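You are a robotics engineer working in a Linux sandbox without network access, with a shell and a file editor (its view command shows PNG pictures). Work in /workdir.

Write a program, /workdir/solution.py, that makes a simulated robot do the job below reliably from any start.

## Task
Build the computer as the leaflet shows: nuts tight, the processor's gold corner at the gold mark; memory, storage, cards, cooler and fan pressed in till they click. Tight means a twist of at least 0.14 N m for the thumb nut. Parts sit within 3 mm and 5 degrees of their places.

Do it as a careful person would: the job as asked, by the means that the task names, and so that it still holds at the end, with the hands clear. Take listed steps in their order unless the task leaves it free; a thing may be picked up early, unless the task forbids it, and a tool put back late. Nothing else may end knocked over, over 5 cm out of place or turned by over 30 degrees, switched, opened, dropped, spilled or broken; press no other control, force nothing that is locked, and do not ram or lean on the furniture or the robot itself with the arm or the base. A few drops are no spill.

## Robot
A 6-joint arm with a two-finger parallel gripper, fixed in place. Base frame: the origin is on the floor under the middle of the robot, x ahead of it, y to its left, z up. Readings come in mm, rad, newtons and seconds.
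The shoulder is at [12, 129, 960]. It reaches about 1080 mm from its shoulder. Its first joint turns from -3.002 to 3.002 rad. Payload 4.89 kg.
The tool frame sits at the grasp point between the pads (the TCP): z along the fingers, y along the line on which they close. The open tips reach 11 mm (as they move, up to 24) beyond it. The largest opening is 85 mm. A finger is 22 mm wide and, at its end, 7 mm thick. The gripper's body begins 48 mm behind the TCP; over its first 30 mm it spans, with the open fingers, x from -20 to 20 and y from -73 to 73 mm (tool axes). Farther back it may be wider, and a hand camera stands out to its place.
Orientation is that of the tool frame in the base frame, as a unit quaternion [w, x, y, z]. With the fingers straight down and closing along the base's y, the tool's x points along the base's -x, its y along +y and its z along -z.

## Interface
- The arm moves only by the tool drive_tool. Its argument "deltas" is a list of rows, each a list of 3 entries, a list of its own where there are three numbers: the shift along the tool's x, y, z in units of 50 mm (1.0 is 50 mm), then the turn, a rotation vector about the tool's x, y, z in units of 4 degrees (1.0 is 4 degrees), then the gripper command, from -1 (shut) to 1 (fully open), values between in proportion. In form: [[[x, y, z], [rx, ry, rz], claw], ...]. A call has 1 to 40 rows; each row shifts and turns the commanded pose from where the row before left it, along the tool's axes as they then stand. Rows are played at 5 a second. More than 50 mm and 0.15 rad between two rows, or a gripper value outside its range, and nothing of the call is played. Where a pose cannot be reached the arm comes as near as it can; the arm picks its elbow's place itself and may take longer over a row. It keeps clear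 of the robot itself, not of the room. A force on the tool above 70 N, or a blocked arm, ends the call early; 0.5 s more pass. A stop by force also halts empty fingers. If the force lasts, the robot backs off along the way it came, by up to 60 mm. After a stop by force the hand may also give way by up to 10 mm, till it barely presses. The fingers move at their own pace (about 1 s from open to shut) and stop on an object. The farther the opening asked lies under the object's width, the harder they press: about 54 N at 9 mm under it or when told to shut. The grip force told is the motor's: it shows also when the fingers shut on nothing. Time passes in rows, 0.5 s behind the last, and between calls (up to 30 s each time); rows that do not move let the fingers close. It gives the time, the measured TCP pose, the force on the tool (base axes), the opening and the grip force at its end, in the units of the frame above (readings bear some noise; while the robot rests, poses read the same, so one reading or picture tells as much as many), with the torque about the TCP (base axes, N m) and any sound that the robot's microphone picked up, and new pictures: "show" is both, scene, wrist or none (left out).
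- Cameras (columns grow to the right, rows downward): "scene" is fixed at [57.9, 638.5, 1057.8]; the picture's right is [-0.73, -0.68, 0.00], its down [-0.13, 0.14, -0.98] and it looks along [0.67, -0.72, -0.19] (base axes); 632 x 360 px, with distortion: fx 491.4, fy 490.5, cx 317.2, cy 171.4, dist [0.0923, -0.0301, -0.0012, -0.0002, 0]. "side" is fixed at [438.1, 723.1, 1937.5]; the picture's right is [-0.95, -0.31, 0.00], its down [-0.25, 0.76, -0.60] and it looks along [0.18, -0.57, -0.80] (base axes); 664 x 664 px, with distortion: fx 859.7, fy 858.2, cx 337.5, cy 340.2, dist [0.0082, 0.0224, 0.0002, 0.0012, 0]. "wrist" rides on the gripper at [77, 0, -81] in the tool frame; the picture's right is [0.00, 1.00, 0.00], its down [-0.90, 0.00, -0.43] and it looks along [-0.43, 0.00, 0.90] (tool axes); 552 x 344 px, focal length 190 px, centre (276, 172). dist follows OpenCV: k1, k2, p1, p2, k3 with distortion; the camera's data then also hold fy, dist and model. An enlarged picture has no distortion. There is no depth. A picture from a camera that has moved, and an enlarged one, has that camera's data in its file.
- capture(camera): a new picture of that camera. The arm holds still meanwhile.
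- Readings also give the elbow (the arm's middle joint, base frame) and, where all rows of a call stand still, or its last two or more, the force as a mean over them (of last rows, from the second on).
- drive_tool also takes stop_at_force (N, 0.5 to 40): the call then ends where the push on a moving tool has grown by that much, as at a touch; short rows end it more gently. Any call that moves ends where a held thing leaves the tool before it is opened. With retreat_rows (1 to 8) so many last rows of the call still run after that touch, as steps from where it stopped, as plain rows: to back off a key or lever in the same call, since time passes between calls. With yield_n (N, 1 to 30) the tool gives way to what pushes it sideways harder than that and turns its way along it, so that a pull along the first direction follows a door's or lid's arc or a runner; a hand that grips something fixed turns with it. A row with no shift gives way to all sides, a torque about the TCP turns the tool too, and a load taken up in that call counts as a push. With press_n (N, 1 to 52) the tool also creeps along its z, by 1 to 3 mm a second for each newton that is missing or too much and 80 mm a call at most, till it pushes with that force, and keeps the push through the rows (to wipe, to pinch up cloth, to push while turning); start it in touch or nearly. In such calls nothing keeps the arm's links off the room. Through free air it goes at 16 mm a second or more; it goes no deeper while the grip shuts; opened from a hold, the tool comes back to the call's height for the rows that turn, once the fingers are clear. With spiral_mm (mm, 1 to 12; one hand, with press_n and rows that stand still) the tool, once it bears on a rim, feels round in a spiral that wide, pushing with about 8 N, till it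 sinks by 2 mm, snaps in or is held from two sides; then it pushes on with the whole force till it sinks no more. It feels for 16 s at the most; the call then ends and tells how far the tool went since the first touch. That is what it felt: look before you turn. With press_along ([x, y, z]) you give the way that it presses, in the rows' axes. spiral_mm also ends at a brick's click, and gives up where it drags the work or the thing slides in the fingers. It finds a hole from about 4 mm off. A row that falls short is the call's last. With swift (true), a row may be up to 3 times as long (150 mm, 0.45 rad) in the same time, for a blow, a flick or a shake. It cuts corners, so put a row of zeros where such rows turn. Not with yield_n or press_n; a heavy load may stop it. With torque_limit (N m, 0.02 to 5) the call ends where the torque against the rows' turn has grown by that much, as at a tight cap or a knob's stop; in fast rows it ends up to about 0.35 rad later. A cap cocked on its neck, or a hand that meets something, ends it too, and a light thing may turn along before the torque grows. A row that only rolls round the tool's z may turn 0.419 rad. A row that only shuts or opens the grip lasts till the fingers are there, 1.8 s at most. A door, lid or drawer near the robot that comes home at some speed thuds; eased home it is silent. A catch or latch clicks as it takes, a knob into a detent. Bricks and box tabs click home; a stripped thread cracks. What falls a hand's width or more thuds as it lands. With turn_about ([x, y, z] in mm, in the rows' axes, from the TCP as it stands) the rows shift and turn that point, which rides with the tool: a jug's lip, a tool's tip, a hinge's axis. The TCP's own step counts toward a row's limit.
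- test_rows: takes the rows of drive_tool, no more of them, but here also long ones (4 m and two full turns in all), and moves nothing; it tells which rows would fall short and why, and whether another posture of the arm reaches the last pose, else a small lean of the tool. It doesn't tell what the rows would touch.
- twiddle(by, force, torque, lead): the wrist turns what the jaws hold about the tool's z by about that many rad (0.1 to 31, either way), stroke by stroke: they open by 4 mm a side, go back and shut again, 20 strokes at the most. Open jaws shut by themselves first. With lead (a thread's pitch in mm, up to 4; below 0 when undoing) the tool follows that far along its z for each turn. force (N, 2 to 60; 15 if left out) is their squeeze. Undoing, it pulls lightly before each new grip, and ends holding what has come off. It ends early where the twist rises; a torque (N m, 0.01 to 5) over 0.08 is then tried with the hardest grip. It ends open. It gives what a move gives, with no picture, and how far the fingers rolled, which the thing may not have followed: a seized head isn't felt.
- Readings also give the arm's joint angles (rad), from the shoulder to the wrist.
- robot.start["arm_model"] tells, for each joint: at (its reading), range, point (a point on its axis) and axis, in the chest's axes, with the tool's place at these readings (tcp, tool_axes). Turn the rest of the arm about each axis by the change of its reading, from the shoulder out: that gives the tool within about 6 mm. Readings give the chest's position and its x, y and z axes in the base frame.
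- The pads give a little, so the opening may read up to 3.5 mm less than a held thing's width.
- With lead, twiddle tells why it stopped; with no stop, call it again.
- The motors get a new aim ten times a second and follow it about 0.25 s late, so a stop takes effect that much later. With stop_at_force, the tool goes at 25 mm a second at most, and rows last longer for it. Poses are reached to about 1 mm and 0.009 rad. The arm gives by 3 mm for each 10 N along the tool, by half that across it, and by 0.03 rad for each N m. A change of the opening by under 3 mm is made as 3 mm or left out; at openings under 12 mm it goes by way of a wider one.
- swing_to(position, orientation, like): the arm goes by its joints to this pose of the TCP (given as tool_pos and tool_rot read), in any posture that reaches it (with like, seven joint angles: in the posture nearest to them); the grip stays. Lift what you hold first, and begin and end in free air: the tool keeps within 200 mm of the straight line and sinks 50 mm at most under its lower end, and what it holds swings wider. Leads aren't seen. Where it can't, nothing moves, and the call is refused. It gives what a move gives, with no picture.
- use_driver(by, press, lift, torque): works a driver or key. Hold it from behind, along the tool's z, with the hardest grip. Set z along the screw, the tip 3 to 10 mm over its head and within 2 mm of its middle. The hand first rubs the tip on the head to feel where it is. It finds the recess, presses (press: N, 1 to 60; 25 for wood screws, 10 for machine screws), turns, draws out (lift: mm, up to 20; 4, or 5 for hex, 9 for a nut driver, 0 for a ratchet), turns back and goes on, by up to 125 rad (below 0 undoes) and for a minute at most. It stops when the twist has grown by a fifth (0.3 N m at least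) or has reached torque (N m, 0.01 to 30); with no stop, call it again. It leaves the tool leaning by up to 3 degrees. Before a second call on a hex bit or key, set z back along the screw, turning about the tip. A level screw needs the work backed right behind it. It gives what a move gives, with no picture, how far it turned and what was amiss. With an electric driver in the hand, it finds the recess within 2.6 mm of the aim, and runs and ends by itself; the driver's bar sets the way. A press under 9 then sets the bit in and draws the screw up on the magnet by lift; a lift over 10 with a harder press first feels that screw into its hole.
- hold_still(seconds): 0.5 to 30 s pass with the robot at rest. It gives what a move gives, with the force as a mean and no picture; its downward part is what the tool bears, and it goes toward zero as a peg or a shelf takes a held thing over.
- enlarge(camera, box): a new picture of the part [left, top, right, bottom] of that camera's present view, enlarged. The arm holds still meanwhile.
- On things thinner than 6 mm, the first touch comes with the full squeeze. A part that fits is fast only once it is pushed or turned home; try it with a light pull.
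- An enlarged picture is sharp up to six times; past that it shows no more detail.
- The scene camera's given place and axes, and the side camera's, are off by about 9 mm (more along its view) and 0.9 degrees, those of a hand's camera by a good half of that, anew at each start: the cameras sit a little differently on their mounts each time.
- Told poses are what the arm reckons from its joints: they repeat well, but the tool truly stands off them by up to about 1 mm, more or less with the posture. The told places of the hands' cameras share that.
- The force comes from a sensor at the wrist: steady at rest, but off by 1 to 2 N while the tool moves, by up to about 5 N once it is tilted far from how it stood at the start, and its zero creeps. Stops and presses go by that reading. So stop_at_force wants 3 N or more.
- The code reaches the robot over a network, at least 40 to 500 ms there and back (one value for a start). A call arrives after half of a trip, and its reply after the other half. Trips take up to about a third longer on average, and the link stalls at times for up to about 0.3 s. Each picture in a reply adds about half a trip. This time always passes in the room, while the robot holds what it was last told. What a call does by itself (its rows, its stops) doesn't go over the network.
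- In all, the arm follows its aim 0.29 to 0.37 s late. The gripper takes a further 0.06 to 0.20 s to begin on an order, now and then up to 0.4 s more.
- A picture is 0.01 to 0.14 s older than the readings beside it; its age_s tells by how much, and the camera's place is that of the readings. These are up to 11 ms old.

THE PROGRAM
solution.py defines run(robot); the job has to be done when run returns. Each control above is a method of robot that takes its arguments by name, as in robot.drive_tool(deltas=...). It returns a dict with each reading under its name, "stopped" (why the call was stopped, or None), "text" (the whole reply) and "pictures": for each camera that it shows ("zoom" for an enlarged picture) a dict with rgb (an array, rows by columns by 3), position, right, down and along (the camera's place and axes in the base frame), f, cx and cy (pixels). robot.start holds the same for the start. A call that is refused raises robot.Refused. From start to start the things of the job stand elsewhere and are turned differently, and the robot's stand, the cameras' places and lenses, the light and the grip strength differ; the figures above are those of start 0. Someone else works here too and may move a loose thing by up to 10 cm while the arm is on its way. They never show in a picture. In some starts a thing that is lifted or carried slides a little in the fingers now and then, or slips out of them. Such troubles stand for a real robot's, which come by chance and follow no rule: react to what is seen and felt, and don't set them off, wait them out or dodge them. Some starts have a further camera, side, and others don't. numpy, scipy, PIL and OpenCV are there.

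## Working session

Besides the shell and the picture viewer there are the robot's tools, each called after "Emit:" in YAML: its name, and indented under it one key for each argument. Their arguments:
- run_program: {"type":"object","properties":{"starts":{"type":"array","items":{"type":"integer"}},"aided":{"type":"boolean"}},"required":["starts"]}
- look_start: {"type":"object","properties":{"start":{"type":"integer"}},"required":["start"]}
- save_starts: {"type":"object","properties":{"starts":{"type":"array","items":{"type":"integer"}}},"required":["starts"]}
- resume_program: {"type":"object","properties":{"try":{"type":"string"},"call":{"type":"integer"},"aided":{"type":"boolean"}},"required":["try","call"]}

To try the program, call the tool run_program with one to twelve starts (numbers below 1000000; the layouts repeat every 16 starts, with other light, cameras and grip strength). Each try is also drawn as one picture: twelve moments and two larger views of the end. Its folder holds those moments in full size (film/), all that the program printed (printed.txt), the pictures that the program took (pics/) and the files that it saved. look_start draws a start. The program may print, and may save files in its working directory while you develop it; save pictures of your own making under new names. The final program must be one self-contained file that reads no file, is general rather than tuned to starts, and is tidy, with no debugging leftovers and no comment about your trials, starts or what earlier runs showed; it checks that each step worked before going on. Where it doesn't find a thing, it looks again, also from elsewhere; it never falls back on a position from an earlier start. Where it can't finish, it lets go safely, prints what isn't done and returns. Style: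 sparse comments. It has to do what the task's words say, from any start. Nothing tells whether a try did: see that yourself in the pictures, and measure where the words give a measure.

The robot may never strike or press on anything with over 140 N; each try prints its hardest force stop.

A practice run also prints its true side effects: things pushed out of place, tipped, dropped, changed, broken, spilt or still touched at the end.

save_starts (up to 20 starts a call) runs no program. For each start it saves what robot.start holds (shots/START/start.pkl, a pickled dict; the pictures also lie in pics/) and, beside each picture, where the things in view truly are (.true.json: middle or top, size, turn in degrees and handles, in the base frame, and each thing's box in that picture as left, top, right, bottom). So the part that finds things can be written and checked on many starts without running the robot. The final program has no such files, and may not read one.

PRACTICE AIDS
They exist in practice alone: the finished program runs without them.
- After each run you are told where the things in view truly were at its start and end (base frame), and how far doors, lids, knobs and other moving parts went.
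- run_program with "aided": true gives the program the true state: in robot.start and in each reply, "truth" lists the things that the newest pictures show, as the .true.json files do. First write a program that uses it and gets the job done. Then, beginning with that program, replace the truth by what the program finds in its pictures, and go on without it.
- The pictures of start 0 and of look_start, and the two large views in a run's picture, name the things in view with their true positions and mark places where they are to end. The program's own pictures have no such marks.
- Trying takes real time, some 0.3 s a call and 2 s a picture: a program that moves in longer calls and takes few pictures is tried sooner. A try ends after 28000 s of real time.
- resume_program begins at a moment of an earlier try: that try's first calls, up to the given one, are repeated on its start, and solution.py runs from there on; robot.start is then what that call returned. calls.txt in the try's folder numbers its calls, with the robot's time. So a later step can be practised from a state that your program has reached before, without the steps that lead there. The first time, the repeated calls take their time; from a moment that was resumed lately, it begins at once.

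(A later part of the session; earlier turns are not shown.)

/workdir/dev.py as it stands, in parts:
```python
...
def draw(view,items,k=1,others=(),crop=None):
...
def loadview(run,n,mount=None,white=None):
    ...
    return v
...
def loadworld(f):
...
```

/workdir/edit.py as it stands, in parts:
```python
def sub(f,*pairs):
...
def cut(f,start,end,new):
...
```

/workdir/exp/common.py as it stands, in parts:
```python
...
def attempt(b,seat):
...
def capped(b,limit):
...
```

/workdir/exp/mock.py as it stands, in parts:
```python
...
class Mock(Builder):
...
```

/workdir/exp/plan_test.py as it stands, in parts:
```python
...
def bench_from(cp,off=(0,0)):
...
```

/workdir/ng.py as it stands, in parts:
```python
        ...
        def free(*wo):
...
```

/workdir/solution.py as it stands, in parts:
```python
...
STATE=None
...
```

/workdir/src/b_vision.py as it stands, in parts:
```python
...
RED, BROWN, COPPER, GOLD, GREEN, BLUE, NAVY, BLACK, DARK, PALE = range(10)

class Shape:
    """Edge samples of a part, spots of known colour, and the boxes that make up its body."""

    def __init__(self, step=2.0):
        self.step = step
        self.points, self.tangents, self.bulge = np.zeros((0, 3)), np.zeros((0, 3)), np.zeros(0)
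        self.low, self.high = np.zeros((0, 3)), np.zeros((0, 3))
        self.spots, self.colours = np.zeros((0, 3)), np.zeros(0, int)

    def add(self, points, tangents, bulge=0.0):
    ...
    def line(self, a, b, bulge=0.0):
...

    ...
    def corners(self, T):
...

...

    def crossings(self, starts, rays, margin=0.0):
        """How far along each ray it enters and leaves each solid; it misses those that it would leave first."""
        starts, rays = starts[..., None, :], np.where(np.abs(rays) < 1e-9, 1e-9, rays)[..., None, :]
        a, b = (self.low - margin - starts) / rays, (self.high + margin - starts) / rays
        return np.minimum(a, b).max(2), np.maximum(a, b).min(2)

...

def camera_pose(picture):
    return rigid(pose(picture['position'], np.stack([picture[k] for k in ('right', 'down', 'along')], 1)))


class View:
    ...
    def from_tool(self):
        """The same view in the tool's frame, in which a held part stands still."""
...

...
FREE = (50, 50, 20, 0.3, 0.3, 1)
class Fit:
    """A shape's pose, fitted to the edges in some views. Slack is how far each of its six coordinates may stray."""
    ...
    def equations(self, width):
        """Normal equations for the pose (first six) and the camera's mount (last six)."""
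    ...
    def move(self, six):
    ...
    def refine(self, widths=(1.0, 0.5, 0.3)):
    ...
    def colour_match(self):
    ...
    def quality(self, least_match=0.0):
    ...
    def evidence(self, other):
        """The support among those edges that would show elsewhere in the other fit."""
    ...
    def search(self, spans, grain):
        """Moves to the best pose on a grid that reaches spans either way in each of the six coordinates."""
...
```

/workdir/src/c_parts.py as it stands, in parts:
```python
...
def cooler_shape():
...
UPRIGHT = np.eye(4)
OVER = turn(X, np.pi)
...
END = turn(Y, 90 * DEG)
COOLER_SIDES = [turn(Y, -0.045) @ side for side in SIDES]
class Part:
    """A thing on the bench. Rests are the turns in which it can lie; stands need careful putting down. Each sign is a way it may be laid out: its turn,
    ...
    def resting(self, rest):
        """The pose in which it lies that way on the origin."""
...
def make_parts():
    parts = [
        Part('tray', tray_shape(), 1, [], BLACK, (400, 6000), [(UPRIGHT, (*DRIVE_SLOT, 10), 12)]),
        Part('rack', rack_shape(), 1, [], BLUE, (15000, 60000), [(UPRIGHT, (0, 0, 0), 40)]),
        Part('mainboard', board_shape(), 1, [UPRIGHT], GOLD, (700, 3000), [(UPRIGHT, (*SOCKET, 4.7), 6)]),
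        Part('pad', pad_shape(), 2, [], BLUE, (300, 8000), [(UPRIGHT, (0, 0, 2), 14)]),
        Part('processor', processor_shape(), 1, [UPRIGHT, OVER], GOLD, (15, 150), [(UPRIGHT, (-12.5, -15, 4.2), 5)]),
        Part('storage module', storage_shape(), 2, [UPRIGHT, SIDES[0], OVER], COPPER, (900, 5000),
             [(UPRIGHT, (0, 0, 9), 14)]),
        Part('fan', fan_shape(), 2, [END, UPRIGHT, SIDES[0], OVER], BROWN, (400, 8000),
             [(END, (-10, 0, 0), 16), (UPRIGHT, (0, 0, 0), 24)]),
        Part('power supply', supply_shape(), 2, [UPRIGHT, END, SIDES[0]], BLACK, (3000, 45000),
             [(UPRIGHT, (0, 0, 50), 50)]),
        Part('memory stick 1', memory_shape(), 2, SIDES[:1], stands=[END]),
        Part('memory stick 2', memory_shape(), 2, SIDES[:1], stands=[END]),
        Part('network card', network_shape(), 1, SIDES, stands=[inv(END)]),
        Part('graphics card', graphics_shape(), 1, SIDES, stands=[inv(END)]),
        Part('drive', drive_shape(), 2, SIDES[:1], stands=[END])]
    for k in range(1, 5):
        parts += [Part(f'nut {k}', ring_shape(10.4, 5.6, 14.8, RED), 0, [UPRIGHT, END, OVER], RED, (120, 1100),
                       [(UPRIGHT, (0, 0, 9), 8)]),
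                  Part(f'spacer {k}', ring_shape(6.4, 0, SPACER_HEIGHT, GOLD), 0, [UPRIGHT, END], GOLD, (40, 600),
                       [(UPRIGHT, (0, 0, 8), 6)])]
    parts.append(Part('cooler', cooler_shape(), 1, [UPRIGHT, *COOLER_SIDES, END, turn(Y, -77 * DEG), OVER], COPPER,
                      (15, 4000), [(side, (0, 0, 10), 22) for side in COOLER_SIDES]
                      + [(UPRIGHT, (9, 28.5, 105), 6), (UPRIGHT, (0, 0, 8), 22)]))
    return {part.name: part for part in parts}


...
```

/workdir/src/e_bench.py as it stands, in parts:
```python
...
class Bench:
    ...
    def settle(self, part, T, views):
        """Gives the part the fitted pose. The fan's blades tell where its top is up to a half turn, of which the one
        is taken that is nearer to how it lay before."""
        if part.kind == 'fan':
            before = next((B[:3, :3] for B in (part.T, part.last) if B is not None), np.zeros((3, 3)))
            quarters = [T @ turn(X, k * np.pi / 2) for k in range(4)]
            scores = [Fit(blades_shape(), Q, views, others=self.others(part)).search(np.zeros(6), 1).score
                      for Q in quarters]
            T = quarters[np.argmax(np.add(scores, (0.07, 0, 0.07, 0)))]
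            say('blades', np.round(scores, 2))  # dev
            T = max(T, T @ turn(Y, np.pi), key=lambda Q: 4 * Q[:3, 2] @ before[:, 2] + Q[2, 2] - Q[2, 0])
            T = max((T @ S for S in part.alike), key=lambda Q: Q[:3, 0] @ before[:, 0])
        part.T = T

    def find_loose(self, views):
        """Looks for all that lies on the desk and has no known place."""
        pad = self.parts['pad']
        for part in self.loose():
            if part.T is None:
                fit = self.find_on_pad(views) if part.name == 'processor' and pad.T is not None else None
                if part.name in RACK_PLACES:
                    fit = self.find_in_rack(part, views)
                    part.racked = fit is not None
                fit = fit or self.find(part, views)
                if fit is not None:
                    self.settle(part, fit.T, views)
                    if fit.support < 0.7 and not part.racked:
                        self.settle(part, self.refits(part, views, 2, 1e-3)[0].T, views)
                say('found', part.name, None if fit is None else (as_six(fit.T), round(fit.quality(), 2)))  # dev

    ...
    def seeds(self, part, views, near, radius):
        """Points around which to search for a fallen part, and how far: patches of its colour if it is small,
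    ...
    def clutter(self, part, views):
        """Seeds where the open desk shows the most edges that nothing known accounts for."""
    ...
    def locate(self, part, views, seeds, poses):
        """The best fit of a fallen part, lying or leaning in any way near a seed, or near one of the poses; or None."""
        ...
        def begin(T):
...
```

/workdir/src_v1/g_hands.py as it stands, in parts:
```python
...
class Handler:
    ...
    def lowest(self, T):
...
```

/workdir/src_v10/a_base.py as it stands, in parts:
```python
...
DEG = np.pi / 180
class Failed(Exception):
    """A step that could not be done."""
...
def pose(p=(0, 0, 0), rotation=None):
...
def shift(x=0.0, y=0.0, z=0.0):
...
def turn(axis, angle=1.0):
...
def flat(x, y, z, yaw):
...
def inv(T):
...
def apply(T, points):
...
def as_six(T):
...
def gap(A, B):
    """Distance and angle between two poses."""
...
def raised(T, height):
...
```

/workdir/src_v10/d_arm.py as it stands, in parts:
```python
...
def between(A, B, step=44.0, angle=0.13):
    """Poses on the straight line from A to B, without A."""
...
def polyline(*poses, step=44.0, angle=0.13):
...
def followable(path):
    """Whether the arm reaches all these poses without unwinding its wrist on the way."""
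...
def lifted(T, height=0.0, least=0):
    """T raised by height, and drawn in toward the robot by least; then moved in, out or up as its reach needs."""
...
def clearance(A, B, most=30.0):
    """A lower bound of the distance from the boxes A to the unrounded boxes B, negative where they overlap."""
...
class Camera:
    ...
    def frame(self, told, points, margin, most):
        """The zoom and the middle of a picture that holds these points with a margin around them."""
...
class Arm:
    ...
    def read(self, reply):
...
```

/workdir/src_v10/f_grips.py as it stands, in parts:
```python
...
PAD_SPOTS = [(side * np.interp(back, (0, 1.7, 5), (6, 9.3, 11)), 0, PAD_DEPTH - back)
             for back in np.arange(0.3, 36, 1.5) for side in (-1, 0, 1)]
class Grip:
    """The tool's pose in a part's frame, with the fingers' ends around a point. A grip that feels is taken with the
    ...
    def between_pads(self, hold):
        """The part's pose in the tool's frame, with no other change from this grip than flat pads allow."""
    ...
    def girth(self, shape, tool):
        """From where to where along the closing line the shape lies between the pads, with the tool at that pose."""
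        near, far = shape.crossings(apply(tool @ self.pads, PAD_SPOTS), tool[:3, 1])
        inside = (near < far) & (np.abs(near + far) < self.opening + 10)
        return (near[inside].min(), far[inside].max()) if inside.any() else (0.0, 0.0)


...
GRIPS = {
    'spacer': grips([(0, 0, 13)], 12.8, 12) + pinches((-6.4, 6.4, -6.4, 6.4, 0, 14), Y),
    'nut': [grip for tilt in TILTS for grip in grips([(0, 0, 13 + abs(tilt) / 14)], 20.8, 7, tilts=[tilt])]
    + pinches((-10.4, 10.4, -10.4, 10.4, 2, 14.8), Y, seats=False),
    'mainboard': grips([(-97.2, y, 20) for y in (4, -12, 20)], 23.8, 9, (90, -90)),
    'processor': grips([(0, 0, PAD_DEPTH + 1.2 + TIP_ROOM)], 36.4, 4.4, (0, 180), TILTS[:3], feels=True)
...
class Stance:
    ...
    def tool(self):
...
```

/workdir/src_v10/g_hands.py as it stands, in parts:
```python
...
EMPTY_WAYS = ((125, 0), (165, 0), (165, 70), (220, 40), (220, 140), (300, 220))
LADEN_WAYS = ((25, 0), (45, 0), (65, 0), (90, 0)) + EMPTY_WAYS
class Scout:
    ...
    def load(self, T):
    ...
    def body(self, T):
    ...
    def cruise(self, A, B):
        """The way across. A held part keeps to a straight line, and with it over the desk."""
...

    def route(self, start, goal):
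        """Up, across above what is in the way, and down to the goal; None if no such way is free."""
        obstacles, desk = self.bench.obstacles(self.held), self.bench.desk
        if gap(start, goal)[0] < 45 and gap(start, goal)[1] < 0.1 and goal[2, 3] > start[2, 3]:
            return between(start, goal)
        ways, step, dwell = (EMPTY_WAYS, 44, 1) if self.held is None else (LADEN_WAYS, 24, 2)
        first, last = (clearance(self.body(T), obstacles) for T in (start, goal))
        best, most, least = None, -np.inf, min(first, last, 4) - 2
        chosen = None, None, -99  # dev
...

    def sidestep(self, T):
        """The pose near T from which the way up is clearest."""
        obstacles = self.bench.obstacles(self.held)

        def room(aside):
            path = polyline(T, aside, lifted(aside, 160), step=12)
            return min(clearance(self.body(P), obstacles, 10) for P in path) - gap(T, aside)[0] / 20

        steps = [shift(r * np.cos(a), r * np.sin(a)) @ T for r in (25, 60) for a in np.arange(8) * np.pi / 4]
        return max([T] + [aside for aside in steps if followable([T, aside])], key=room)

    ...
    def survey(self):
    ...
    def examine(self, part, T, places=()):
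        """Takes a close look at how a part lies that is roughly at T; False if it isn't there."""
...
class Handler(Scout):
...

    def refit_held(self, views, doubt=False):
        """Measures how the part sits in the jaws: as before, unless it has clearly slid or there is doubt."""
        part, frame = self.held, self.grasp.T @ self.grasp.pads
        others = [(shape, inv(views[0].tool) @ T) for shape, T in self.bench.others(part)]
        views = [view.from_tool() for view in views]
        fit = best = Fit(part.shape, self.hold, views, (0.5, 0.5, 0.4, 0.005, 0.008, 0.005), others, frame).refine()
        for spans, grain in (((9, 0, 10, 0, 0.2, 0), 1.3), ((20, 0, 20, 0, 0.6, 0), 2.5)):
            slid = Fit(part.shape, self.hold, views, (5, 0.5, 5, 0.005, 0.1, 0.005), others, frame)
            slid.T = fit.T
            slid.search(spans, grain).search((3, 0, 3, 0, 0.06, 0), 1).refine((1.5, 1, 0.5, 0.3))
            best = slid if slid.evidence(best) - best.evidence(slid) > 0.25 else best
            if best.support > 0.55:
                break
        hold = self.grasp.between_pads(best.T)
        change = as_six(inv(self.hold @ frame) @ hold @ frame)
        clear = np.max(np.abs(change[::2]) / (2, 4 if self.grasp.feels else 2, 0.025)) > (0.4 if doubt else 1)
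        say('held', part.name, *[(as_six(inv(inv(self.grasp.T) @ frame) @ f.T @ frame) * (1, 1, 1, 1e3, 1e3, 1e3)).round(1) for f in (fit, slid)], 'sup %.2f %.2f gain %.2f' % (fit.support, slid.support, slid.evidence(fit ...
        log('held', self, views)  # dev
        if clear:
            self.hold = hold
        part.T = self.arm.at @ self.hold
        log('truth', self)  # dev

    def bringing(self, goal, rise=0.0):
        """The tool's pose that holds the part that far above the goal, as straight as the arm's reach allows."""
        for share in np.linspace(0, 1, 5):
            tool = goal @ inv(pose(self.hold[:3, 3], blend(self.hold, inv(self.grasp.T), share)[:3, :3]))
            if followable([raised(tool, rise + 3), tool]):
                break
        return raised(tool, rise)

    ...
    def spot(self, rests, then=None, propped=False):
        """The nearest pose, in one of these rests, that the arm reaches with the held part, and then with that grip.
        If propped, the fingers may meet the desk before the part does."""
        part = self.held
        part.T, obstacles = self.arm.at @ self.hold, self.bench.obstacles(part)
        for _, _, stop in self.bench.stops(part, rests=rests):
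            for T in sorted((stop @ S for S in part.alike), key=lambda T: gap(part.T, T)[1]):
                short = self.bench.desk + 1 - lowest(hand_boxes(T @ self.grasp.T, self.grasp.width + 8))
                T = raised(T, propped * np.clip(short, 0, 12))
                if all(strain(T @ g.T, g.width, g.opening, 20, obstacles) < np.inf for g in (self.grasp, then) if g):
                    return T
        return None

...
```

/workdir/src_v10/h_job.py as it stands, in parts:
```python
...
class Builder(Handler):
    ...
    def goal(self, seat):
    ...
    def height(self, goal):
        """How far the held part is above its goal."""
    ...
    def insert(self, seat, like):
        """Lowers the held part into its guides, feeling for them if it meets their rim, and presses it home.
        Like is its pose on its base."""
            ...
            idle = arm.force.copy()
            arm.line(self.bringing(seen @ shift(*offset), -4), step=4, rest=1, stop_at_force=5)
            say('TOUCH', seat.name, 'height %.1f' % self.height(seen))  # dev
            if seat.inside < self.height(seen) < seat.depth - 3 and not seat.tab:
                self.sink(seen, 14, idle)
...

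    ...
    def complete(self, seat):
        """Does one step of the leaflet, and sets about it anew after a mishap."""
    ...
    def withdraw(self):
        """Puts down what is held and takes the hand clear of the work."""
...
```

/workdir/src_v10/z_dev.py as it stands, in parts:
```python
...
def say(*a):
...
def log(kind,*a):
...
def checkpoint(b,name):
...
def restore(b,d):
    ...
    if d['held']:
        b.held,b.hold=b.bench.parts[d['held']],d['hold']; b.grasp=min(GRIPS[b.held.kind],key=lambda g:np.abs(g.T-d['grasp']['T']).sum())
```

```bash
cd /workdir; python3 - <<'E'
from edit import *
cut('b_vision.py',"    def crossings(self, starts, rays, margin=0.0):","def camera_pose",'''    def crossings(self, starts, rays):
        return crossings(self.low, self.high, starts, rays)

    def hides(self, eye, points, margin=-0.15):
        """Which of the points are out of sight from the eye, all in the shape's frame."""
        hidden = np.ones(len(points), bool)
        for low, high in ((self.low.min(0)[None], self.high.max(0)[None]), (self.low, self.high)):
            if hidden.any():
                near, far = crossings(low - margin, high + margin, eye, points[hidden] - eye)
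                hidden[hidden] = ((near < far) & (near < 1) & (far > 0)).any(1)
        return hidden


''')
sub('b_vision.py',"class Shape:\n",'''def crossings(low, high, starts, rays):
    """How far along each ray it enters and leaves each box; it misses those that it would leave first."""
    near, far, rates = -np.inf, np.inf, 1 / np.where(np.abs(rays) < 1e-9, 1e-9, rays)
    for k in range(3):
        a, b = ((face[:, k] - starts[..., k, None]) * rates[..., k, None] for face in (low, high))
        near, far = np.maximum(near, np.minimum(a, b)), np.minimum(far, np.maximum(a, b))
    return near, far


class Shape:
''',"""    def crossings(self, starts, rays):
        return crossings(self.low, self.high, starts, rays)

""","")
sub('f_grips.py',"shape.crossings(apply(tool @ self.pads, PAD_SPOTS), tool[:3, 1])","crossings(shape.low, shape.high, apply(tool @ self.pads, PAD_SPOTS), tool[:3, 1])")
E
grep -n "crossings" src/*.py; cat > /tmp/l.py <<'E'
import dev
from dev import *
b,views,part=loadworld('runs/031_start256/f652.pkl'); bench=b.bench
views=[loadview('runs/031_start256',n) for n in (654,655,657,658,660,661,663,664)]
others=bench.others(part); res=[]; t=time.time()
for a in (90,100,110,120,130):
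  for yaw in np.arange(8)*np.pi/4:
    T=flat(648,-122,740,yaw)@part.resting(turn(Y,a*DEG))
    f=Fit(part.shape,T,views,FREE,others,shift(*part.shape.middle)@inv(pose(rotation=T[:3,:3]))).search((25,25,0,0,0,np.pi/8),5); f.a=a; res.append(f)
print(time.time()-t)
res.sort(key=lambda f:-f.score)
for f in res[:6]:
    s=f.score; f.search((5,5,10,.2,.2,.1),5).search((2,2,2,.05,.05,.05),2).refine((2,1,.5)); print(f.a,round(s,2),f.T[2,:3],apply(f.T,part.shape.middle),round(f.support,2),round(f.quality(),2),part.shape.corners(f.T)[:,2].min())
f=max(res[:6],key=Fit.quality)
Image.fromarray(np.hstack([cv2.resize(draw(v,[(part.shape,f.T)],3,crop=40),(500,500)) for v in (views[2],views[4])])).save('/tmp/a.png')
from scipy.spatial import ConvexHull
P=part.shape.corners(UPRIGHT); H=ConvexHull(P); print(part.shape.middle)
for eq in np.unique(H.equations.round(3),axis=0): print(eq)
E
python3 - < /tmp/l.py | cut -c1-170; grep -h -A12 '"cooler"' runs/031_start256/*.json | head -0; ls runs/031_start256 | grep -v pkl
```

```text
src/b_vision.py:6:def crossings(low, high, starts, rays):
src/b_vision.py:117:                near, far = crossings(low - margin, high + margin, eye, points[hidden] - eye)
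src/f_grips.py:30:        near, far = crossings(shape.low, shape.high, apply(tool @ self.pads, PAD_SPOTS), tool[:3, 1])
2.250476121902466
120 0.9 [-0.83  0.01 -0.56] [ 643.36 -117.92  780.68] 0.76 0.65 739.0557030117345
110 0.88 [-0.89  0.12 -0.45] [ 638.56 -117.22  782.14] 0.45 0.41 733.3548372195226
130 0.88 [-0.89  0.1  -0.45] [ 638.91 -116.83  782.04] 0.44 0.4 734.0577936227361
100 0.82 [-0.93  0.14 -0.33] [ 634.82 -112.66  788.67] 0.43 0.41 737.3167177226078
90 0.8 [-0.94  0.13 -0.31] [ 635.02 -112.88  787.49] 0.45 0.42 736.1410562999059
100 0.75 [-0.92  0.23 -0.33] [ 642.06 -118.71  785.4 ] 0.36 0.25 730.8490877213025
[ 1.64 -0.   60.22]
[ -1.   0.   0. -42.]
[ -0.97   0.     0.22 -42.88]
[ -0.83  -0.56  -0.   -39.8 ]
[ -0.83   0.56  -0.   -39.8 ]
[ -0.54  -0.72  -0.44 -26.54]
[ -0.54   0.72  -0.44 -26.54]
[-0.26  0.   -0.97 -5.1 ]
[ -0.09  -0.85  -0.53 -20.48]
[ -0.09   0.85  -0.53 -20.48]
[ -0.04  -1.     0.   -42.17]
[ -0.04   1.     0.   -42.17]
[ -0.  -1.  -0. -43.]
[ -0.    -1.     0.04 -45.49]
[ -0.    -0.79  -0.62 -17.32]
[-0. -0. -1. -0.]
[   0.   -0.    1. -105.]
[  0.     0.79  -0.62 -17.32]
[ -0.     1.     0.04 -45.49]
[ -0.   1.   0. -43.]
[ 0.26  0.   -0.97 -5.1 ]
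[  0.45  -0.4   -0.8  -17.81]
[  0.45   0.4   -0.8  -17.81]
[  0.81  -0.     0.58 -77.1 ]
[  0.95   0.    -0.31 -38.09]
[  1.   -0.    0.  -48.9]
calls.txt
film
film.png
log.txt
pics
printed.txt
solution.pygrep: runs/031_start256/*.json: No such file or directory
```

View /tmp/a.png

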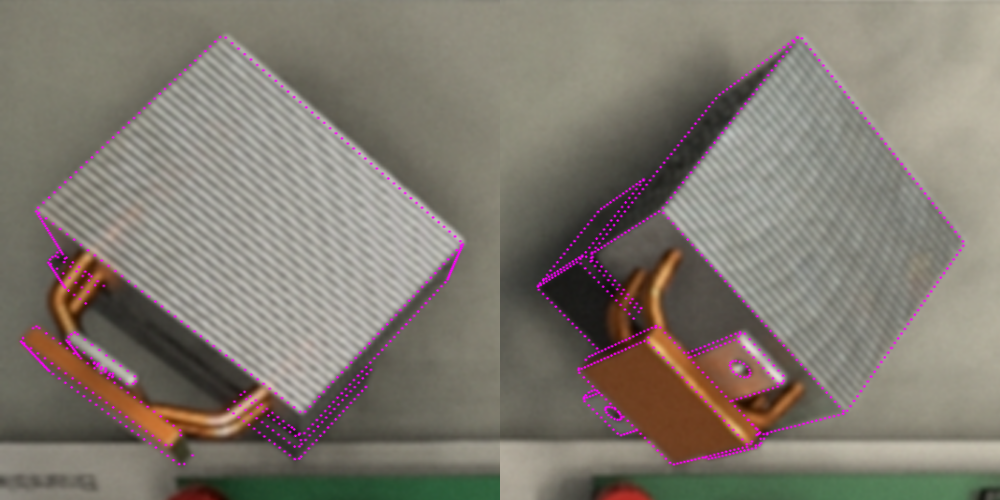

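```bash
cd /workdir; python3 - <<'E'
from edit import *
sub('c_parts.py',"""    parts.append(Part('cooler', cooler_shape(), 1, [UPRIGHT, *COOLER_SIDES, END, turn(Y, -77 * DEG), OVER], COPPER,
                      (15, 4000), [(side, (0, 0, 10), 22) for side in COOLER_SIDES]
                      + [(UPRIGHT, (9, 28.5, 105), 6), (UPRIGHT, (0, 0, 8), 22)]))""",
"""    rests = [UPRIGHT, *COOLER_SIDES] + [turn(Y, angle * DEG) for angle in (90, 125.4, -77, 180)]
    signs = [(side, (0, 0, 10), 22) for side in COOLER_SIDES] + [(UPRIGHT, (9, 28.5, 105), 6), (UPRIGHT, (0, 0, 8), 22)]
    parts.append(Part('cooler', cooler_shape(), 1, rests, COPPER, (15, 4000), signs))""")
sub('e_bench.py','''        """Gives the part the fitted pose. The fan's blades tell where its top is up to a half turn, of which the one
        is taken that is nearer to how it lay before."""
        if part.kind == 'fan':''','''        """Gives the part the fitted pose. The processor's gold corner tells which way round it lies. The fan's blades
        tell where its top is up to a half turn, of which the one is taken that is nearer to how it lay before."""
        if part.kind == 'processor':
            this, other = (Fit(part.shape, B, views, others=self.others(part)) for B in (T, T @ turn(Z, np.pi)))
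            T = other.T if other.colour_match() > this.colour_match() + 0.1 else T
        if part.kind == 'fan':''')
sub('g_hands.py','''        if part.T is None:
            fit = bench.locate(part, views, bench.seeds(part, views, middle, 220), places)
            if fit is not None:
                self.examine(part, fit.T, places)
''','''        for seeds in (bench.clutter(part, views), bench.seeds(part, views, middle, 220)):
            fit = bench.locate(part, views, seeds, places) if part.T is None else None
            if fit is not None:
                self.examine(part, fit.T, places)
''')
E
grep -n "^held" runs/031_start*/log.txt | awk '{for(i=1;i<=NF;i++) if($i=="sup") {s=$(i+1); t=$(i+2)}; m=(s>t?s:t); if(m<0.68) print}' | sed -E 's/\[[^]]*\] \[[^]]*\]//' | cut -c1-150
```

```text
runs/031_start256/log.txt:460:held nut 2  sup 0.28 0.46 gain 0.18 [93, 65] 
runs/031_start256/log.txt:1364:held cooler  sup 0.33 0.50 gain 0.18 [234, 539] 
runs/031_start259/log.txt:915:held cooler  sup 0.65 0.66 gain 0.00 [488, 573] 
runs/031_start259/log.txt:1147:held power supply  sup 0.37 0.67 gain 0.34 [178, 283] SLID
runs/031_start261/log.txt:1096:held fan  sup 0.61 0.61 gain 0.00 [321, 265] 
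runs/031_start262/log.txt:625:held nut 1  sup 0.35 0.50 gain 0.14 [86, 52] 
runs/031_start262/log.txt:1507:held graphics card  sup 0.52 0.37 gain -0.07 [623] 
runs/031_start264/log.txt:913:held cooler  sup 0.60 0.57 gain -0.17 [488, 595] 
runs/031_start264/log.txt:954:held fan  sup 0.58 0.60 gain 0.00 [325, 283] 
runs/031_start264/log.txt:972:held fan  sup 0.59 0.63 gain -0.09 [325, 283] 
runs/031_start265/log.txt:952:held fan  sup 0.58 0.58 gain 0.00 [319, 262] 
runs/031_start268/log.txt:1032:held fan  sup 0.64 0.60 gain 0.00 [262, 275] 
```

```bash
cd /workdir; python3 - <<'E'
from edit import *
cut('g_hands.py',"    def refit_held(self, views, doubt=False):","    def bringing(self",'''    def far_slide(self, views, others):
        """The best fit of the held part anywhere between the pads."""
        part, pads = self.held, self.hold @ self.grasp.T @ self.grasp.pads
        span, grain, rough = np.clip(part.radius, 42, 78) / 3, np.clip(part.radius / 15, 2, 4), []
        for x, z, angle in itertools.product((-2, 0, 2), (-2, 0, 2), (-0.8, -0.4, 0, 0.4, 0.8)):
            T = pads @ shift(x * span, 0, z * span) @ turn(Y, angle) @ inv(pads) @ self.hold
            fit = Fit(part.shape, T, views, (15, 0.5, 15, 0.005, 0.3, 0.005), others, inv(T) @ pads)
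            rough.append(fit.search((span, 0, span, 0, 0.2, 0), grain))
        return max((fit.search((4, 0, 4, 0, 0.08, 0), 1.3).refine((1.5, 1, 0.5, 0.3))
                    for fit in sorted(rough, key=lambda fit: -fit.score)[:8]), key=Fit.quality)

    def refit_held(self, views, doubt=False):
        """Measures how the part sits in the jaws: as before, unless it has clearly slid or there is doubt."""
        part, grip, frame = self.held, self.grasp, self.grasp.T @ self.grasp.pads
        others = [(shape, inv(views[0].tool) @ T) for shape, T in self.bench.others(part)]
        views = [view.from_tool() for view in views]
        fit = best = Fit(part.shape, self.hold, views, (0.5, 0.5, 0.4, 0.005, 0.008, 0.005), others, frame).refine()
        for spans, grain in (((9, 0, 10, 0, 0.2, 0), 1.3), ((20, 0, 20, 0, 0.6, 0), 2.5)):
            slid = Fit(part.shape, self.hold, views, (5, 0.5, 5, 0.005, 0.1, 0.005), others, frame)
            slid.T = fit.T
            slid.search(spans, grain).search((3, 0, 3, 0, 0.06, 0), 1).refine((1.5, 1, 0.5, 0.3))
            if slid.evidence(best) > best.evidence(slid) + 0.25 or slid.quality() > max(0.6, best.quality() + 0.15):
                best = slid
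            if best.support > 0.55:
                break
        else:
            slid = self.far_slide(views, others)
            best = slid if slid.quality() > max(0.5, best.quality() + 0.15) else best
        hold = grip.between_pads(best.T)
        change = np.abs(as_six(inv(self.hold @ frame) @ hold @ frame)[::2])
        clear = np.max(change / (2, 4 if grip.feels else 2, 0.025)) > (0.4 if doubt else 1)
        say('held', part.name, *[(as_six(inv(inv(self.grasp.T) @ frame) @ f.T @ frame) * (1, 1, 1, 1e3, 1e3, 1e3)).round(1) for f in (fit, slid)], 'sup %.2f %.2f gain %.2f q %.2f %.2f' % (fit.support, slid.support, slid.evidence(fit) - fit.evidence(slid), fit.quality(), slid.quality()), [len(h) for h in fit.hits], 'SLID' * int(clear))  # dev
        log('held', self, views)  # dev
        if clear:
            self.hold = hold
        part.T = self.arm.at @ self.hold
        log('truth', self)  # dev
        if np.max(change / (22, 22, 0.65)) > 1:
            pads = inv(hold) @ grip.pads
            self.grasp = Grip(pads[:3, 3], pose(rotation=pads[:3, :3]), grip.width, grip.gape, 0, seats=False)
            raise Failed('it has slid far in the fingers')

''')
sub('g_hands.py',"np.clip(short, 0, 12)","np.clip(short, 0, 50)")
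sub('h_job.py','''            arm.line(self.bringing(seen @ shift(*offset), -4), step=4, rest=1, stop_at_force=5)
            say('TOUCH', seat.name, 'height %.1f' % self.height(seen))  # dev
''','''            free = arm.line(self.bringing(seen @ shift(*offset), -4), step=4, rest=1, stop_at_force=5)
            say('TOUCH', seat.name, 'height %.1f' % self.height(seen), 'FREE' * free)  # dev
            if free and seat.clicks and arm.caught <= self.due and arm.force[2] < idle[2] + 3:
                arm.move(raised(arm.aim, seat.depth + 11), step=8)
                continue
''')
sub('z_dev.py',"b.grasp=min(GRIPS[b.held.kind],key=lambda g:np.abs(g.T-d['grasp']['T']).sum())","b.grasp=min(GRIPS[b.held.kind],key=lambda g:np.abs(g.T-d['grasp']['T']).sum())\n        if np.abs(b.grasp.T-d['grasp']['T']).sum()>1e-6: b.grasp=Grip.__new__(Grip); b.grasp.__dict__.update(d['grasp'])")
E
python3 - <<'E'
import glob,re,collections
H=collections.defaultdict(list)
for run in sorted(glob.glob('runs/03[01]_start*')+glob.glob('runs/02[2-9]_start*')):
    try: L=open(run+'/log.txt').read().split('\n')
    except: continue
    taken=None; h=None
    for i,l in enumerate(L):
        if l.startswith('== checkpoint') and 'taken' in l: taken=l.split('taken ')[1].split(' cpu')[0]; h=None
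        if l.startswith('route') and taken and h is None:
            h=l.split()[1]
            if '031' in run: H[taken.rstrip(' 1234')].append(h)
        if l.startswith('MISHAP') and 'slipped' in l:
            print(run[5:],taken,h,re.sub(r' e \[.*','',[x for x in L[i-3:i] if x.startswith('  #')][-1]))
for k,v in H.items(): print(k,sorted(collections.Counter(v).items()))
E
```

```text
022_start34 spacer 4 65   #98 201.1 n10 at [967.3 -55.3 790.9]
022_start34 processor 90   #475 1067.2 n8 at [ 907.7 -135.7  797.8]
022_start34 processor 65   #736 1837.9 n9 at [ 929.2 -136.   829.3]
022_start34 processor 65   #758 1926.4 n9 at [ 927.6 -138.2  811.5]
022_start34 graphics card 165   #1436 2968.3 n34 at [ 965.3 -479.2  911.2]
022_start38 graphics card 165   #1530 2960.2 n39 at [1006.3 -376.6  903.5]
022_start38 graphics card 165   #1573 3100.3 n6 at [1013.  -380.6  853.4]
022_start42 graphics card 165   #1154 2110.6 n35 at [ 820.6 -354.4  977.9]
022_start43 fan 165   #1045 1950.7 n24 at [752.9  60.8 826.5]
022_start43 graphics card 165   #1871 3637.5 n6 at [ 775.1 -554.9  847.9]
022_start45 storage module 90   #460 1086.3 n18 at [832.4  94.3 861.1]
022_start45 memory stick 1 90   #663 1810.8 n6 at [ 876.9 -462.1  819.5]
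024_start70 fan 165   #274 564.8 n5 at [1014.5 -381.8  846.1]
024_start76 power supply 125   #370 735.6 n27 at [ 114.4 -606.4  915.2]
024_start79 memory stick 1 90   #145 281.0 n4 at [ 728.9 -464.9  819.3]
024_start82 power supply 65   #357 791.9 n19 at [ 796.2 -474.3  884.4]
026_start209 fan 220   #445 999.3 n40 at [715.7 158.  874.6]
026_start212 mainboard 65   #131 325.5 n20 at [893.3 198.8 839.8]
026_start214 processor 90   #468 1134.5 n4 at [ 888.3 -393.5  817.3]
026_start214 graphics card 90   #904 2152.2 n5 at [ 972.8 -415.   858.7]
026_start216 memory stick 2 90   #387 978.6 n24 at [ 728.9 -501.9  875.4]
030_start241 memory stick 2 25   #137 437.0 n40 at [869.7 180.7 789.2]
030_start242 mainboard 65   #53 140.8 n5 at [ 839.5 -511.1  817.5]
030_start243 network card 90   #143 407.2 n32 at [ 787.9 -124.4  847.9]
030_start245 mainboard 65   #53 143.3 n35 at [695.7 139.9 883.3]
030_start245 mainboard 65   #95 286.4 n4 at [ 505.1 -499.9  784. ]
030_start249 memory stick 2 90   #184 461.3 n7 at [ 871.4 -446.7  827.1]
030_start252 memory stick 2 90   #183 512.7 n25 at [ 352.1 -616.7  873. ]
031_start257 processor 90   #373 881.6 n22 at [754.3  45.2 853.6]
031_start258 processor 90   #387 867.9 n23 at [703.1  23.7 853.3]
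031_start259 storage module 65   #320 765.3 n23 at [ 657.2 -436.7  837. ]
031_start261 nut 3 125   #231 497.5 n39 at [ 554.3 -352.9  891.5]
031_start262 spacer 3 25   #89 205.9 n32 at [1006.2 -145.   818.4]
031_start262 graphics card 220   #783 1925.0 n28 at [813.7 269.2 938.5]
031_start264 drive 45   #555 1234.5 n21 at [ 741.6 -431.8  857.7]
031_start265 network card 90   #532 1150.7 n5 at [ 919.8 -488.   850.5]
031_start268 spacer 3 45   #85 187.0 n18 at [ 304.4 -598.1  810.6]
spacer [('25', 3), ('45', 24), ('65', 23)]
mainboard [('45', 1), ('65', 12)]
nut [('125', 3), ('25', 1), ('45', 8), ('65', 28), ('90', 10)]
storage module [('125', 9), ('25', 1), ('65', 3), ('90', 1)]
processor [('90', 13)]
memory stick [('125', 1), ('90', 23)]
cooler [('125', 1), ('25', 4), ('45', 2), ('90', 12)]
network card [('125', 1), ('90', 11)]
graphics card [('125', 2), ('165', 7), ('220', 4), ('25', 2), ('90', 1)]
drive [('125', 1), ('165', 3), ('25', 6), ('45', 4)]
power supply [('125', 10), ('165', 1), ('300', 1)]
fan [('165', 7), ('220', 4), ('65', 1)]
```

```bash
cd /workdir; python3 - <<'E'
from edit import *
cut('g_hands.py',"    def route(self, start, goal):","    def sidestep(self",'''    def sagged(self, path, start, goal, obstacles):
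        """The way across, lowered wherever there is room under it, so that a held part is carried low."""
        drops, rows = np.zeros(len(path)), np.arange(len(path))
        for k, T in enumerate(path):
            while followable([raised(T, -drops[k] - 6)]) and clearance(self.body(raised(T, -drops[k] - 6)), obstacles) > 22:
                drops[k] += 6
        drops[[0, -1]] = np.clip([path[0][2, 3] - start[2, 3], path[-1][2, 3] - goal[2, 3]], 0, drops[[0, -1]])
        return [raised(T, -np.min(drops + 14 * np.maximum(np.abs(rows - k) - 1, 0))) for k, T in enumerate(path)]

    def route(self, start, goal):
        """Up, across above what is in the way, and down to the goal; None if no such way is free."""
        obstacles, desk = self.bench.obstacles(self.held), self.bench.desk
        if gap(start, goal)[0] < 45 and gap(start, goal)[1] < 0.1 and goal[2, 3] > start[2, 3]:
            return between(start, goal)
        ways, step, dwell = (EMPTY_WAYS, 44, 1) if self.held is None else (LADEN_WAYS, 24, 2)
        first, last = (clearance(self.body(T), obstacles) for T in (start, goal))
        best, most, least = None, -np.inf, min(first, last, 4) - 2
        chosen = None, None, -99  # dev
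        for height, pull in ways:
            try:
                tops = [lifted(T, max(0, desk + height - lowest(self.body(T)))) for T in (start, goal)]
                ends = [lifted(T, 0, pull) for T in tops]
                across = [ends[0]] + self.cruise(*ends)
            except Failed:
                continue
            if self.held is None:
                worst = min(lowest(self.body(T)) for T in across) - desk - 105
            else:
                worst = min(clearance(self.load(T), obstacles) for T in across) - 14
            if worst - height / 100 <= most:
                continue
            if self.held is not None and not pull and worst > 0:
                across = self.sagged(across, start, goal, obstacles)
                tops = across[0], across[-1]
            path = polyline(start, tops[0], across[0], step=step) + across[:1] * dwell + across[1:]
            path += across[-1:] * dwell + polyline(across[-1], tops[1], goal, step=step)
            if followable(path):
                rooms = np.array([clearance(self.body(T), obstacles) for T in path])
                wanted = [min(20, first + gap(T, start)[0] / 12, last + gap(T, goal)[0] / 12) - 3 for T in path]
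                worst = min(worst, *(rooms - wanted))
                if worst - height / 100 > most and (worst > -7 or rooms.min() > least):
                    best, most = path, worst - height / 100
                    chosen = height, pull, round(worst, 1), *(['lows', [int(lowest(self.load(T)) - desk) for T in path[::2]]] if self.held else [])  # dev
                if worst >= 0:
                    break
        say('route', *chosen)  # dev
        return best

''')
E
cat exp/mockall.sh; ls exp
```

```text
for ks in "0,1,2,3,4,5" "6,8,9,12,13,14"; do (python3 - > /tmp/m_$ks.txt 2>&1 <<F
from exp.mock import *
for k in ($ks): whole(k)
F
) & done; wait; cat /tmp/m_*.txt | uniq | cut -c1-200 | head -70
all.py
common.py
drag.py
drop.py
e1.py
e10.py
e2.py
e3.py
e4.py
e5.py
e6.py
e7.py
e8.py
e9.py
held_test.py
heldviews.py
inhand.py
lean.py
mock.py
mockall.sh
plan_test.py
rescue.py
short.py
slot.py
t1.py
t3.py
```

```bash
cd /workdir; cat > exp/all.py <<'E'
def run(robot):
    b,arm,P,S=begin(robot)
    capped(b,3600)
    try:
        if not STATE: b.survey(); checkpoint(b,'surveyed')
        for s in b.seats:
            if s not in b.done and not attempt(b,s): break
        b.withdraw()
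    except TimeUp: print('time up')
    say('END',len(b.done)); print('done',len(b.done))
E
time bash exp/mockall.sh; cat exp/mock.py | head -60
```

```text
   leans []
layout 0 time 854 calls 351 cpu 12 worst (np.float64(1.1), 'insert storage module') []
   leans []
layout 1 time 890 calls 362 cpu 13 worst (np.float64(0.5), 'insert storage module') ['cooler']
   SLIDE_GRIP ([5, -7, 59], [0.0, 0.0, -1.0], 'y') [-33.26   0.    28.9    0.     0.52  -0.  ] take graphics card
   SLIDE_GRIP ([0, 0, 58], [0.0, 0.0, -1.0], 'y') [-32.53   0.    30.86  -0.     0.66   0.  ] take drive
   leans [('graphics card', ([-25, -7, 59], [0.5, 0.0, -0.9], 'y'), 22), ('drive', ([-30, 0, 58], [0.6, 0.0, -0.8], 'y'), 12)]
layout 2 time 1019 calls 409 cpu 50 worst (np.float64(1.1), 'insert storage module') ['cooler']
   leans []
layout 3 time 866 calls 351 cpu 13 worst (np.float64(1.1), 'insert storage module') []
   SLIDE_GRIP ([5, -7, 59], [0.0, 0.0, -1.0], 'y') [-20.78   0.    24.78   0.     0.66  -0.  ] take graphics card
   leans [('memory stick 1', ([0, 0, 30], [0.0, 0.0, -1.0], 'y'), -8), ('graphics card', ([-10, -7, 59], [0.6, 0.0, -0.8], 'y'), 6)]
layout 4 time 902 calls 377 cpu 24 worst (np.float64(0.6), 'take fan') ['cooler']
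   route 125 0 -2.1 lows [41, 83, 125, 125, 111, 107, 107, 107, 107, 107, 93, 65, 65, 65, 77, 76, 60] insert storage module
   MISHAP fan Failed('a place is out of reach')  take fan
   leans []
layout 5 time 917 calls 373 cpu 41 worst (np.float64(1.1), 'insert storage module') ['cooler', 'fan', 'PSU moved']
   route 125 0 -6.0 lows [41, 83, 125, 125, 111, 107, 107, 107, 107, 107, 81, 65, 65, 65, 77, 77, 60] insert storage module
   SLIDE_GRIP ([5, -7, 59], [0.0, 0.0, -1.0], 'y') [-35.89  -0.    23.8   -0.     0.38   0.  ] take graphics card
   SLIDE_GRIP ([0, 0, 58], [0.0, 0.0, -1.0], 'y') [-33.2    0.    26.15  -0.     0.52   0.  ] take drive
   leans [('graphics card', ([-25, -7, 52], [0.4, 0.0, -0.9], 'y'), 26), ('drive', ([-30, 0, 58], [0.5, 0.0, -0.9], 'y'), 16)]
layout 6 time 1186 calls 463 cpu 64 worst (np.float64(0.2), 'take fan') ['cooler', 'fan', 'fan']
   route 125 0 -5.8 lows [40, 82, 125, 125, 111, 107, 107, 107, 107, 107, 107, 93, 65, 65, 65, 63, 77, 77, 43] insert storage module
   SLIDE_GRIP ([0, 0, 30], [0.0, 0.0, -1.0], 'y') [-33.22   0.    16.3    0.     0.38   0.  ] take memory stick 1
   leans [('memory stick 1', ([-30, 0, 30], [0.4, 0.0, -0.9], 'y'), -6), ('fan', ([2, 0, 22], [-0.9, 0.0, -0.4], 'y'), -2)]
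layout 8 time 869 calls 358 cpu 22 worst (np.float64(0.5), 'insert storage module') []
   SLIDE_GRIP ([5, -7, 59], [0.0, 0.0, -1.0], 'y') [-10.3    0.    16.86   0.     0.79  -0.  ] take graphics card
   leans [('graphics card', ([5, -7, 59], [0.7, 0.0, -0.7], 'y'), 6)]
layout 9 time 882 calls 359 cpu 19 worst (np.float64(0.5), 'insert storage module') []
   leans [('storage module', ([-26, 0, 17], [0.0, 0.0, -1.0], 'y'), -12)]
layout 12 time 895 calls 361 cpu 34 worst (np.float64(0.8), 'take spacer 3') ['mainboard']
   SLIDE_GRIP ([5, -7, 59], [0.0, 0.0, -1.0], 'y') [-23.77  -0.    22.     0.     0.52  -0.  ] take graphics card
   leans [('graphics card', ([-10, -7, 52], [0.5, 0.0, -0.9], 'y'), 16)]
layout 13 time 1018 calls 402 cpu 41 worst (np.float64(0.7), 'take fan') ['cooler', 'fan']
   leans []
layout 14 time 844 calls 350 cpu 10 worst (np.float64(1.1), 'insert storage module') []
"""kinematic mock: checks plans, routes and reach without pictures"""
from dev import *
import dev, traceback
from exp.plan_test import bench_from
class Fake:
    class Refused(Exception): pass
    def __init__(s): s.T=pose((444.8,284.7,1085.5))@DOWN; s.w=85.; s.t=0; s.calls=0; s.b=None; s.grabw=0; s.worst=(99,''); s.turned=0; s.tq=0; s.F=0; s.tag=''
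    def reply(s,stopped=None,text=''):
        x,y,z,w=Rotation.from_matrix(s.T[:3,:3]).as_quat()
        return dict(tool_rot=[w,x,y,z],tool_pos=s.T[:3,3],width=s.w,text=text,stopped=stopped,ft_force=[0.,0.,s.F],wrist_torque=[0.,0.,s.tq*(s.w<=s.grabw)],grip_force=0)
    def drive_tool(s,deltas,**o):
        s.calls+=1; s.t+=.8; b=s.b; text=''; s.F=o.get('press_n',0)
        assert 1<=len(deltas)<=40
        for d,r,c in deltas:
            d=np.array(d)*50; r=np.array(r)*4*DEG; lim=.419 if np.abs(r[:2]).max()<1e-3 else .15
            if np.linalg.norm(d)>50 or np.linalg.norm(r)>lim: raise s.Refused('row %s %s'%(d,r))
            A=s.T; s.T=s.T@nudge(np.r_[d,r]); s.t+=.2; want=(c+1)*42.5; s.w=max(want,s.grabw) if want<s.grabw else want
            p=posture(s.T)
            if p is None or abs(p[0][5])>3.05: print('   UNREACH',s.tag,s.T[:3,3].round(),s.T[:3,2].round(2))
            if s.tag.startswith('tighten') and want<s.grabw:
                s.turned-=wrap(yaw_of(s.T@inv(A))); s.tq=max(0,(s.turned-38)*.3)
                if 'torque_limit' in o and s.tq>.25: return s.reply('torque')
            if s.floor is not None and b.held is not None and 'stop_at_force' in o and (s.T@b.hold)[2,3]<s.floor:
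                s.T=raised(s.T,s.floor-(s.T@b.hold)[2,3]); return s.reply('touch')
            if p is not None and 'stop_at_force' not in o and 'press_n' not in o and not s.tag.startswith('tighten'):
                c=clearance(robot_boxes(s.T,s.w),b.bench.obstacles(b.held,s.target),5)
                if c<s.worst[0]: s.worst=(round(c,1),s.tag)
        if o.get('press_n',0)>30 and s.clicks: text='heard: snap'; s.clicks=False
        return s.reply(None,text)
class Mock(Builder):
    def __init__(s,bench):
        f=Fake(); f.floor=f.target=None; f.clicks=False; pic=dict(rgb=np.zeros((9,9,3)),f=1,cx=0,cy=0,position=(0,0,0),right=X,down=Y,along=Z)
        f.start=dict(f.reply(),pictures=dict(wrist=pic,scene=pic)); super().__init__(f); s.f=f; f.b=s; s.bench=bench; s.legs=[]
        s.arm.look_at=lambda *a:None
    def confirm(s,*a): return True
    def review(s,v): pass
    def track(s): pass
    def press_on(s,part): s.f.clicks=True; super().press_on(part); s.arm.caught=max(s.arm.caught,s.due+1)
    def lower(s,goal): s.f.floor=goal[2,3]; r=super().lower(goal); s.f.floor=None; return r
    def refit_held(s,v,d=0): s.held.T=s.arm.at@s.hold
    def sight(s,seat,part,goal,T): return [],goal
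    def inspect(s,*a): pass
    def place_scene_camera(s): pass
    def touch_down(s,part,st): s.arm.line(st.tool(),stop_at_force=3); return True
    def take(s,part,st):
        s.f.tag='take '+part.name; s.f.target=part; s.legs.append((part.name,st.grip.label,round(st.lean/DEG))); return super().take(part,st)
    def close_on(s,part,st): s.f.grabw=st.grip.width; return super().close_on(part,st)
    def set_down(s,goal): s.f.tag='set_down '+s.held.name; s.f.floor=goal[2,3]; super().set_down(goal); s.f.floor=None
    def insert(s,seat,goal):
        s.f.tag='insert '+seat.name; s.f.floor=s.goal(seat)[2,3]+(6 if 'nut' in seat.name else 0); s.f.clicks=seat.clicks; r=super().insert(seat,goal); s.f.floor=None; return r
    def tighten(s,part,th): s.f.tag='tighten '+part.name; s.f.turned=0; super().tighten(part,th); s.f.tq=0
CPS={int(r[-2:])%16:sorted(glob.glob(r+'/cp*.pkl'))[0] for r in glob.glob('/workdir/runs/020_start*')}
def whole(k):
    b=Mock(bench_from(CPS[k])); t0=time.time()
    def say(*a):
        if a[0] in('MISHAP','SLIDE_GRIP') or (a[0]=='route' and a[3]<-2): print('  ',*a,b.f.tag)
    dev.say=say
    for s in b.seats:
        try: b.complete(s)
        except Failed as e: print('  FAILED',e); b.withdraw(); b.bench.parts[s.name].fixed=True
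real	3m11.790s
user	5m29.128s
sys	0m0.508s
```

```bash
cd /workdir; python3 - <<'E' 2>&1 | cut -c1-200 | tail -30
from exp.mock import *
import dev
b=Mock(bench_from(CPS[5]))
def say(*a):
    if a[0]=='MISHAP': print(*a); traceback.print_exc()
    if a[0] in('PLAN','route') and b.done and len(b.done)>=14 and len(b.done)<15: print(*a)
dev.say=say
for s in b.seats[:15]: b.complete(s)
E
```

```text
                 ~~~~~~~~~~~~~^^^^^^^^^^^^^^
  File "/workdir/src/g_hands.py", line 284, in approach
    self.come_near(stance)
    ~~~~~~~~~~~~~~^^^^^^^^
  File "/workdir/src/g_hands.py", line 276, in come_near
    self.travel(ready)
    ~~~~~~~~~~~^^^^^^^
  File "/workdir/src/g_hands.py", line 92, in travel
    path = self.route(start, goal)
  File "/workdir/src/g_hands.py", line 57, in route
    worst = min(lowest(self.body(T)) for T in across) - desk - 105
            ~~~^^^^^^^^^^^^^^^^^^^^^^^^^^^^^^^^^^^^^^
  File "/workdir/src/g_hands.py", line 57, in <genexpr>
    worst = min(lowest(self.body(T)) for T in across) - desk - 105
                       ~~~~~~~~~^^^
  File "/workdir/src/g_hands.py", line 18, in body
    return np.r_[robot_boxes(T, self.arm.opening if self.held is None else self.grasp.width), self.load(T)]
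                 ~~~~~~~~~~~^^^^^^^^^^^^^^^^^^^^^^^^^^^^^^^^^^^^^^^^^^^^^^^^^^^^^^^^^^^^^^^^
  File "/workdir/src/d_arm.py", line 135, in robot_boxes
    points = (posture(T) or posture(lifted(T)))[2]
                                    ~~~~~~^^^
  File "/workdir/src/d_arm.py", line 127, in lifted
    raise Failed('a place is out of reach')
dev.Failed: a place is out of reach
PLAN fan (([-2, 0, 22], [0.7, 0.0, -0.7], 'y'), 0, 0.0, '') 6.7 True
MISHAP fan Failed('a place is out of reach') 
route 125 0 13.0
PLAN fan (([-2, 0, 22], [0.7, 0.0, -0.7], 'y'), 0, 0.0, '') 6.7 True
route 125 0 13.0
route 220 40 1.3 lows [42, 86, 131, 175, 220, 220, 220, 200, 183, 168, 157, 148, 142, 139, 140, 144, 151, 161, 174, 190, 209, 219, 219, 198, 156, 114]
```

```bash
cd /workdir; python3 - <<'E'
from edit import *
sub('g_hands.py','''            except Failed:
                continue
            if self.held is None:
                worst = min(lowest''','''            except Failed:
                continue
            if not followable(across):
                continue
            if self.held is None:
                worst = min(lowest''')
E
./mk.sh exp/all.py runs/031_start256/cp630.pkl; grep -n "^6[23][0-9]\b" runs/031_start256/calls.txt | head -12 | cut -c1-150; grep checkpoint runs/031_start257/log.txt | sed -n '20,26p'
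```

```text
620:620 1561.0 s drive_tool
621:621 1561.3 s enlarge
622:622 1562.3 s enlarge
623:623 1562.9 s enlarge
624:624 1569.9 s drive_tool
625:625 1570.2 s enlarge
626:626 1572.6 s drive_tool
627:627 1572.9 s enlarge
628:628 1576.1 s drive_tool
629:629 1578.0 s drive_tool
630:630 1580.2 s drive_tool
631:631 1589.5 s drive_tool
== checkpoint 348 taken storage module cpu 75
== checkpoint 364 done storage module cpu 78
== checkpoint 372 taken processor cpu 78
== checkpoint 373 mishap processor cpu 78
== checkpoint 417 mishap processor cpu 162
== checkpoint 420 mishap processor cpu 174
== checkpoint 423 mishap processor cpu 185
```

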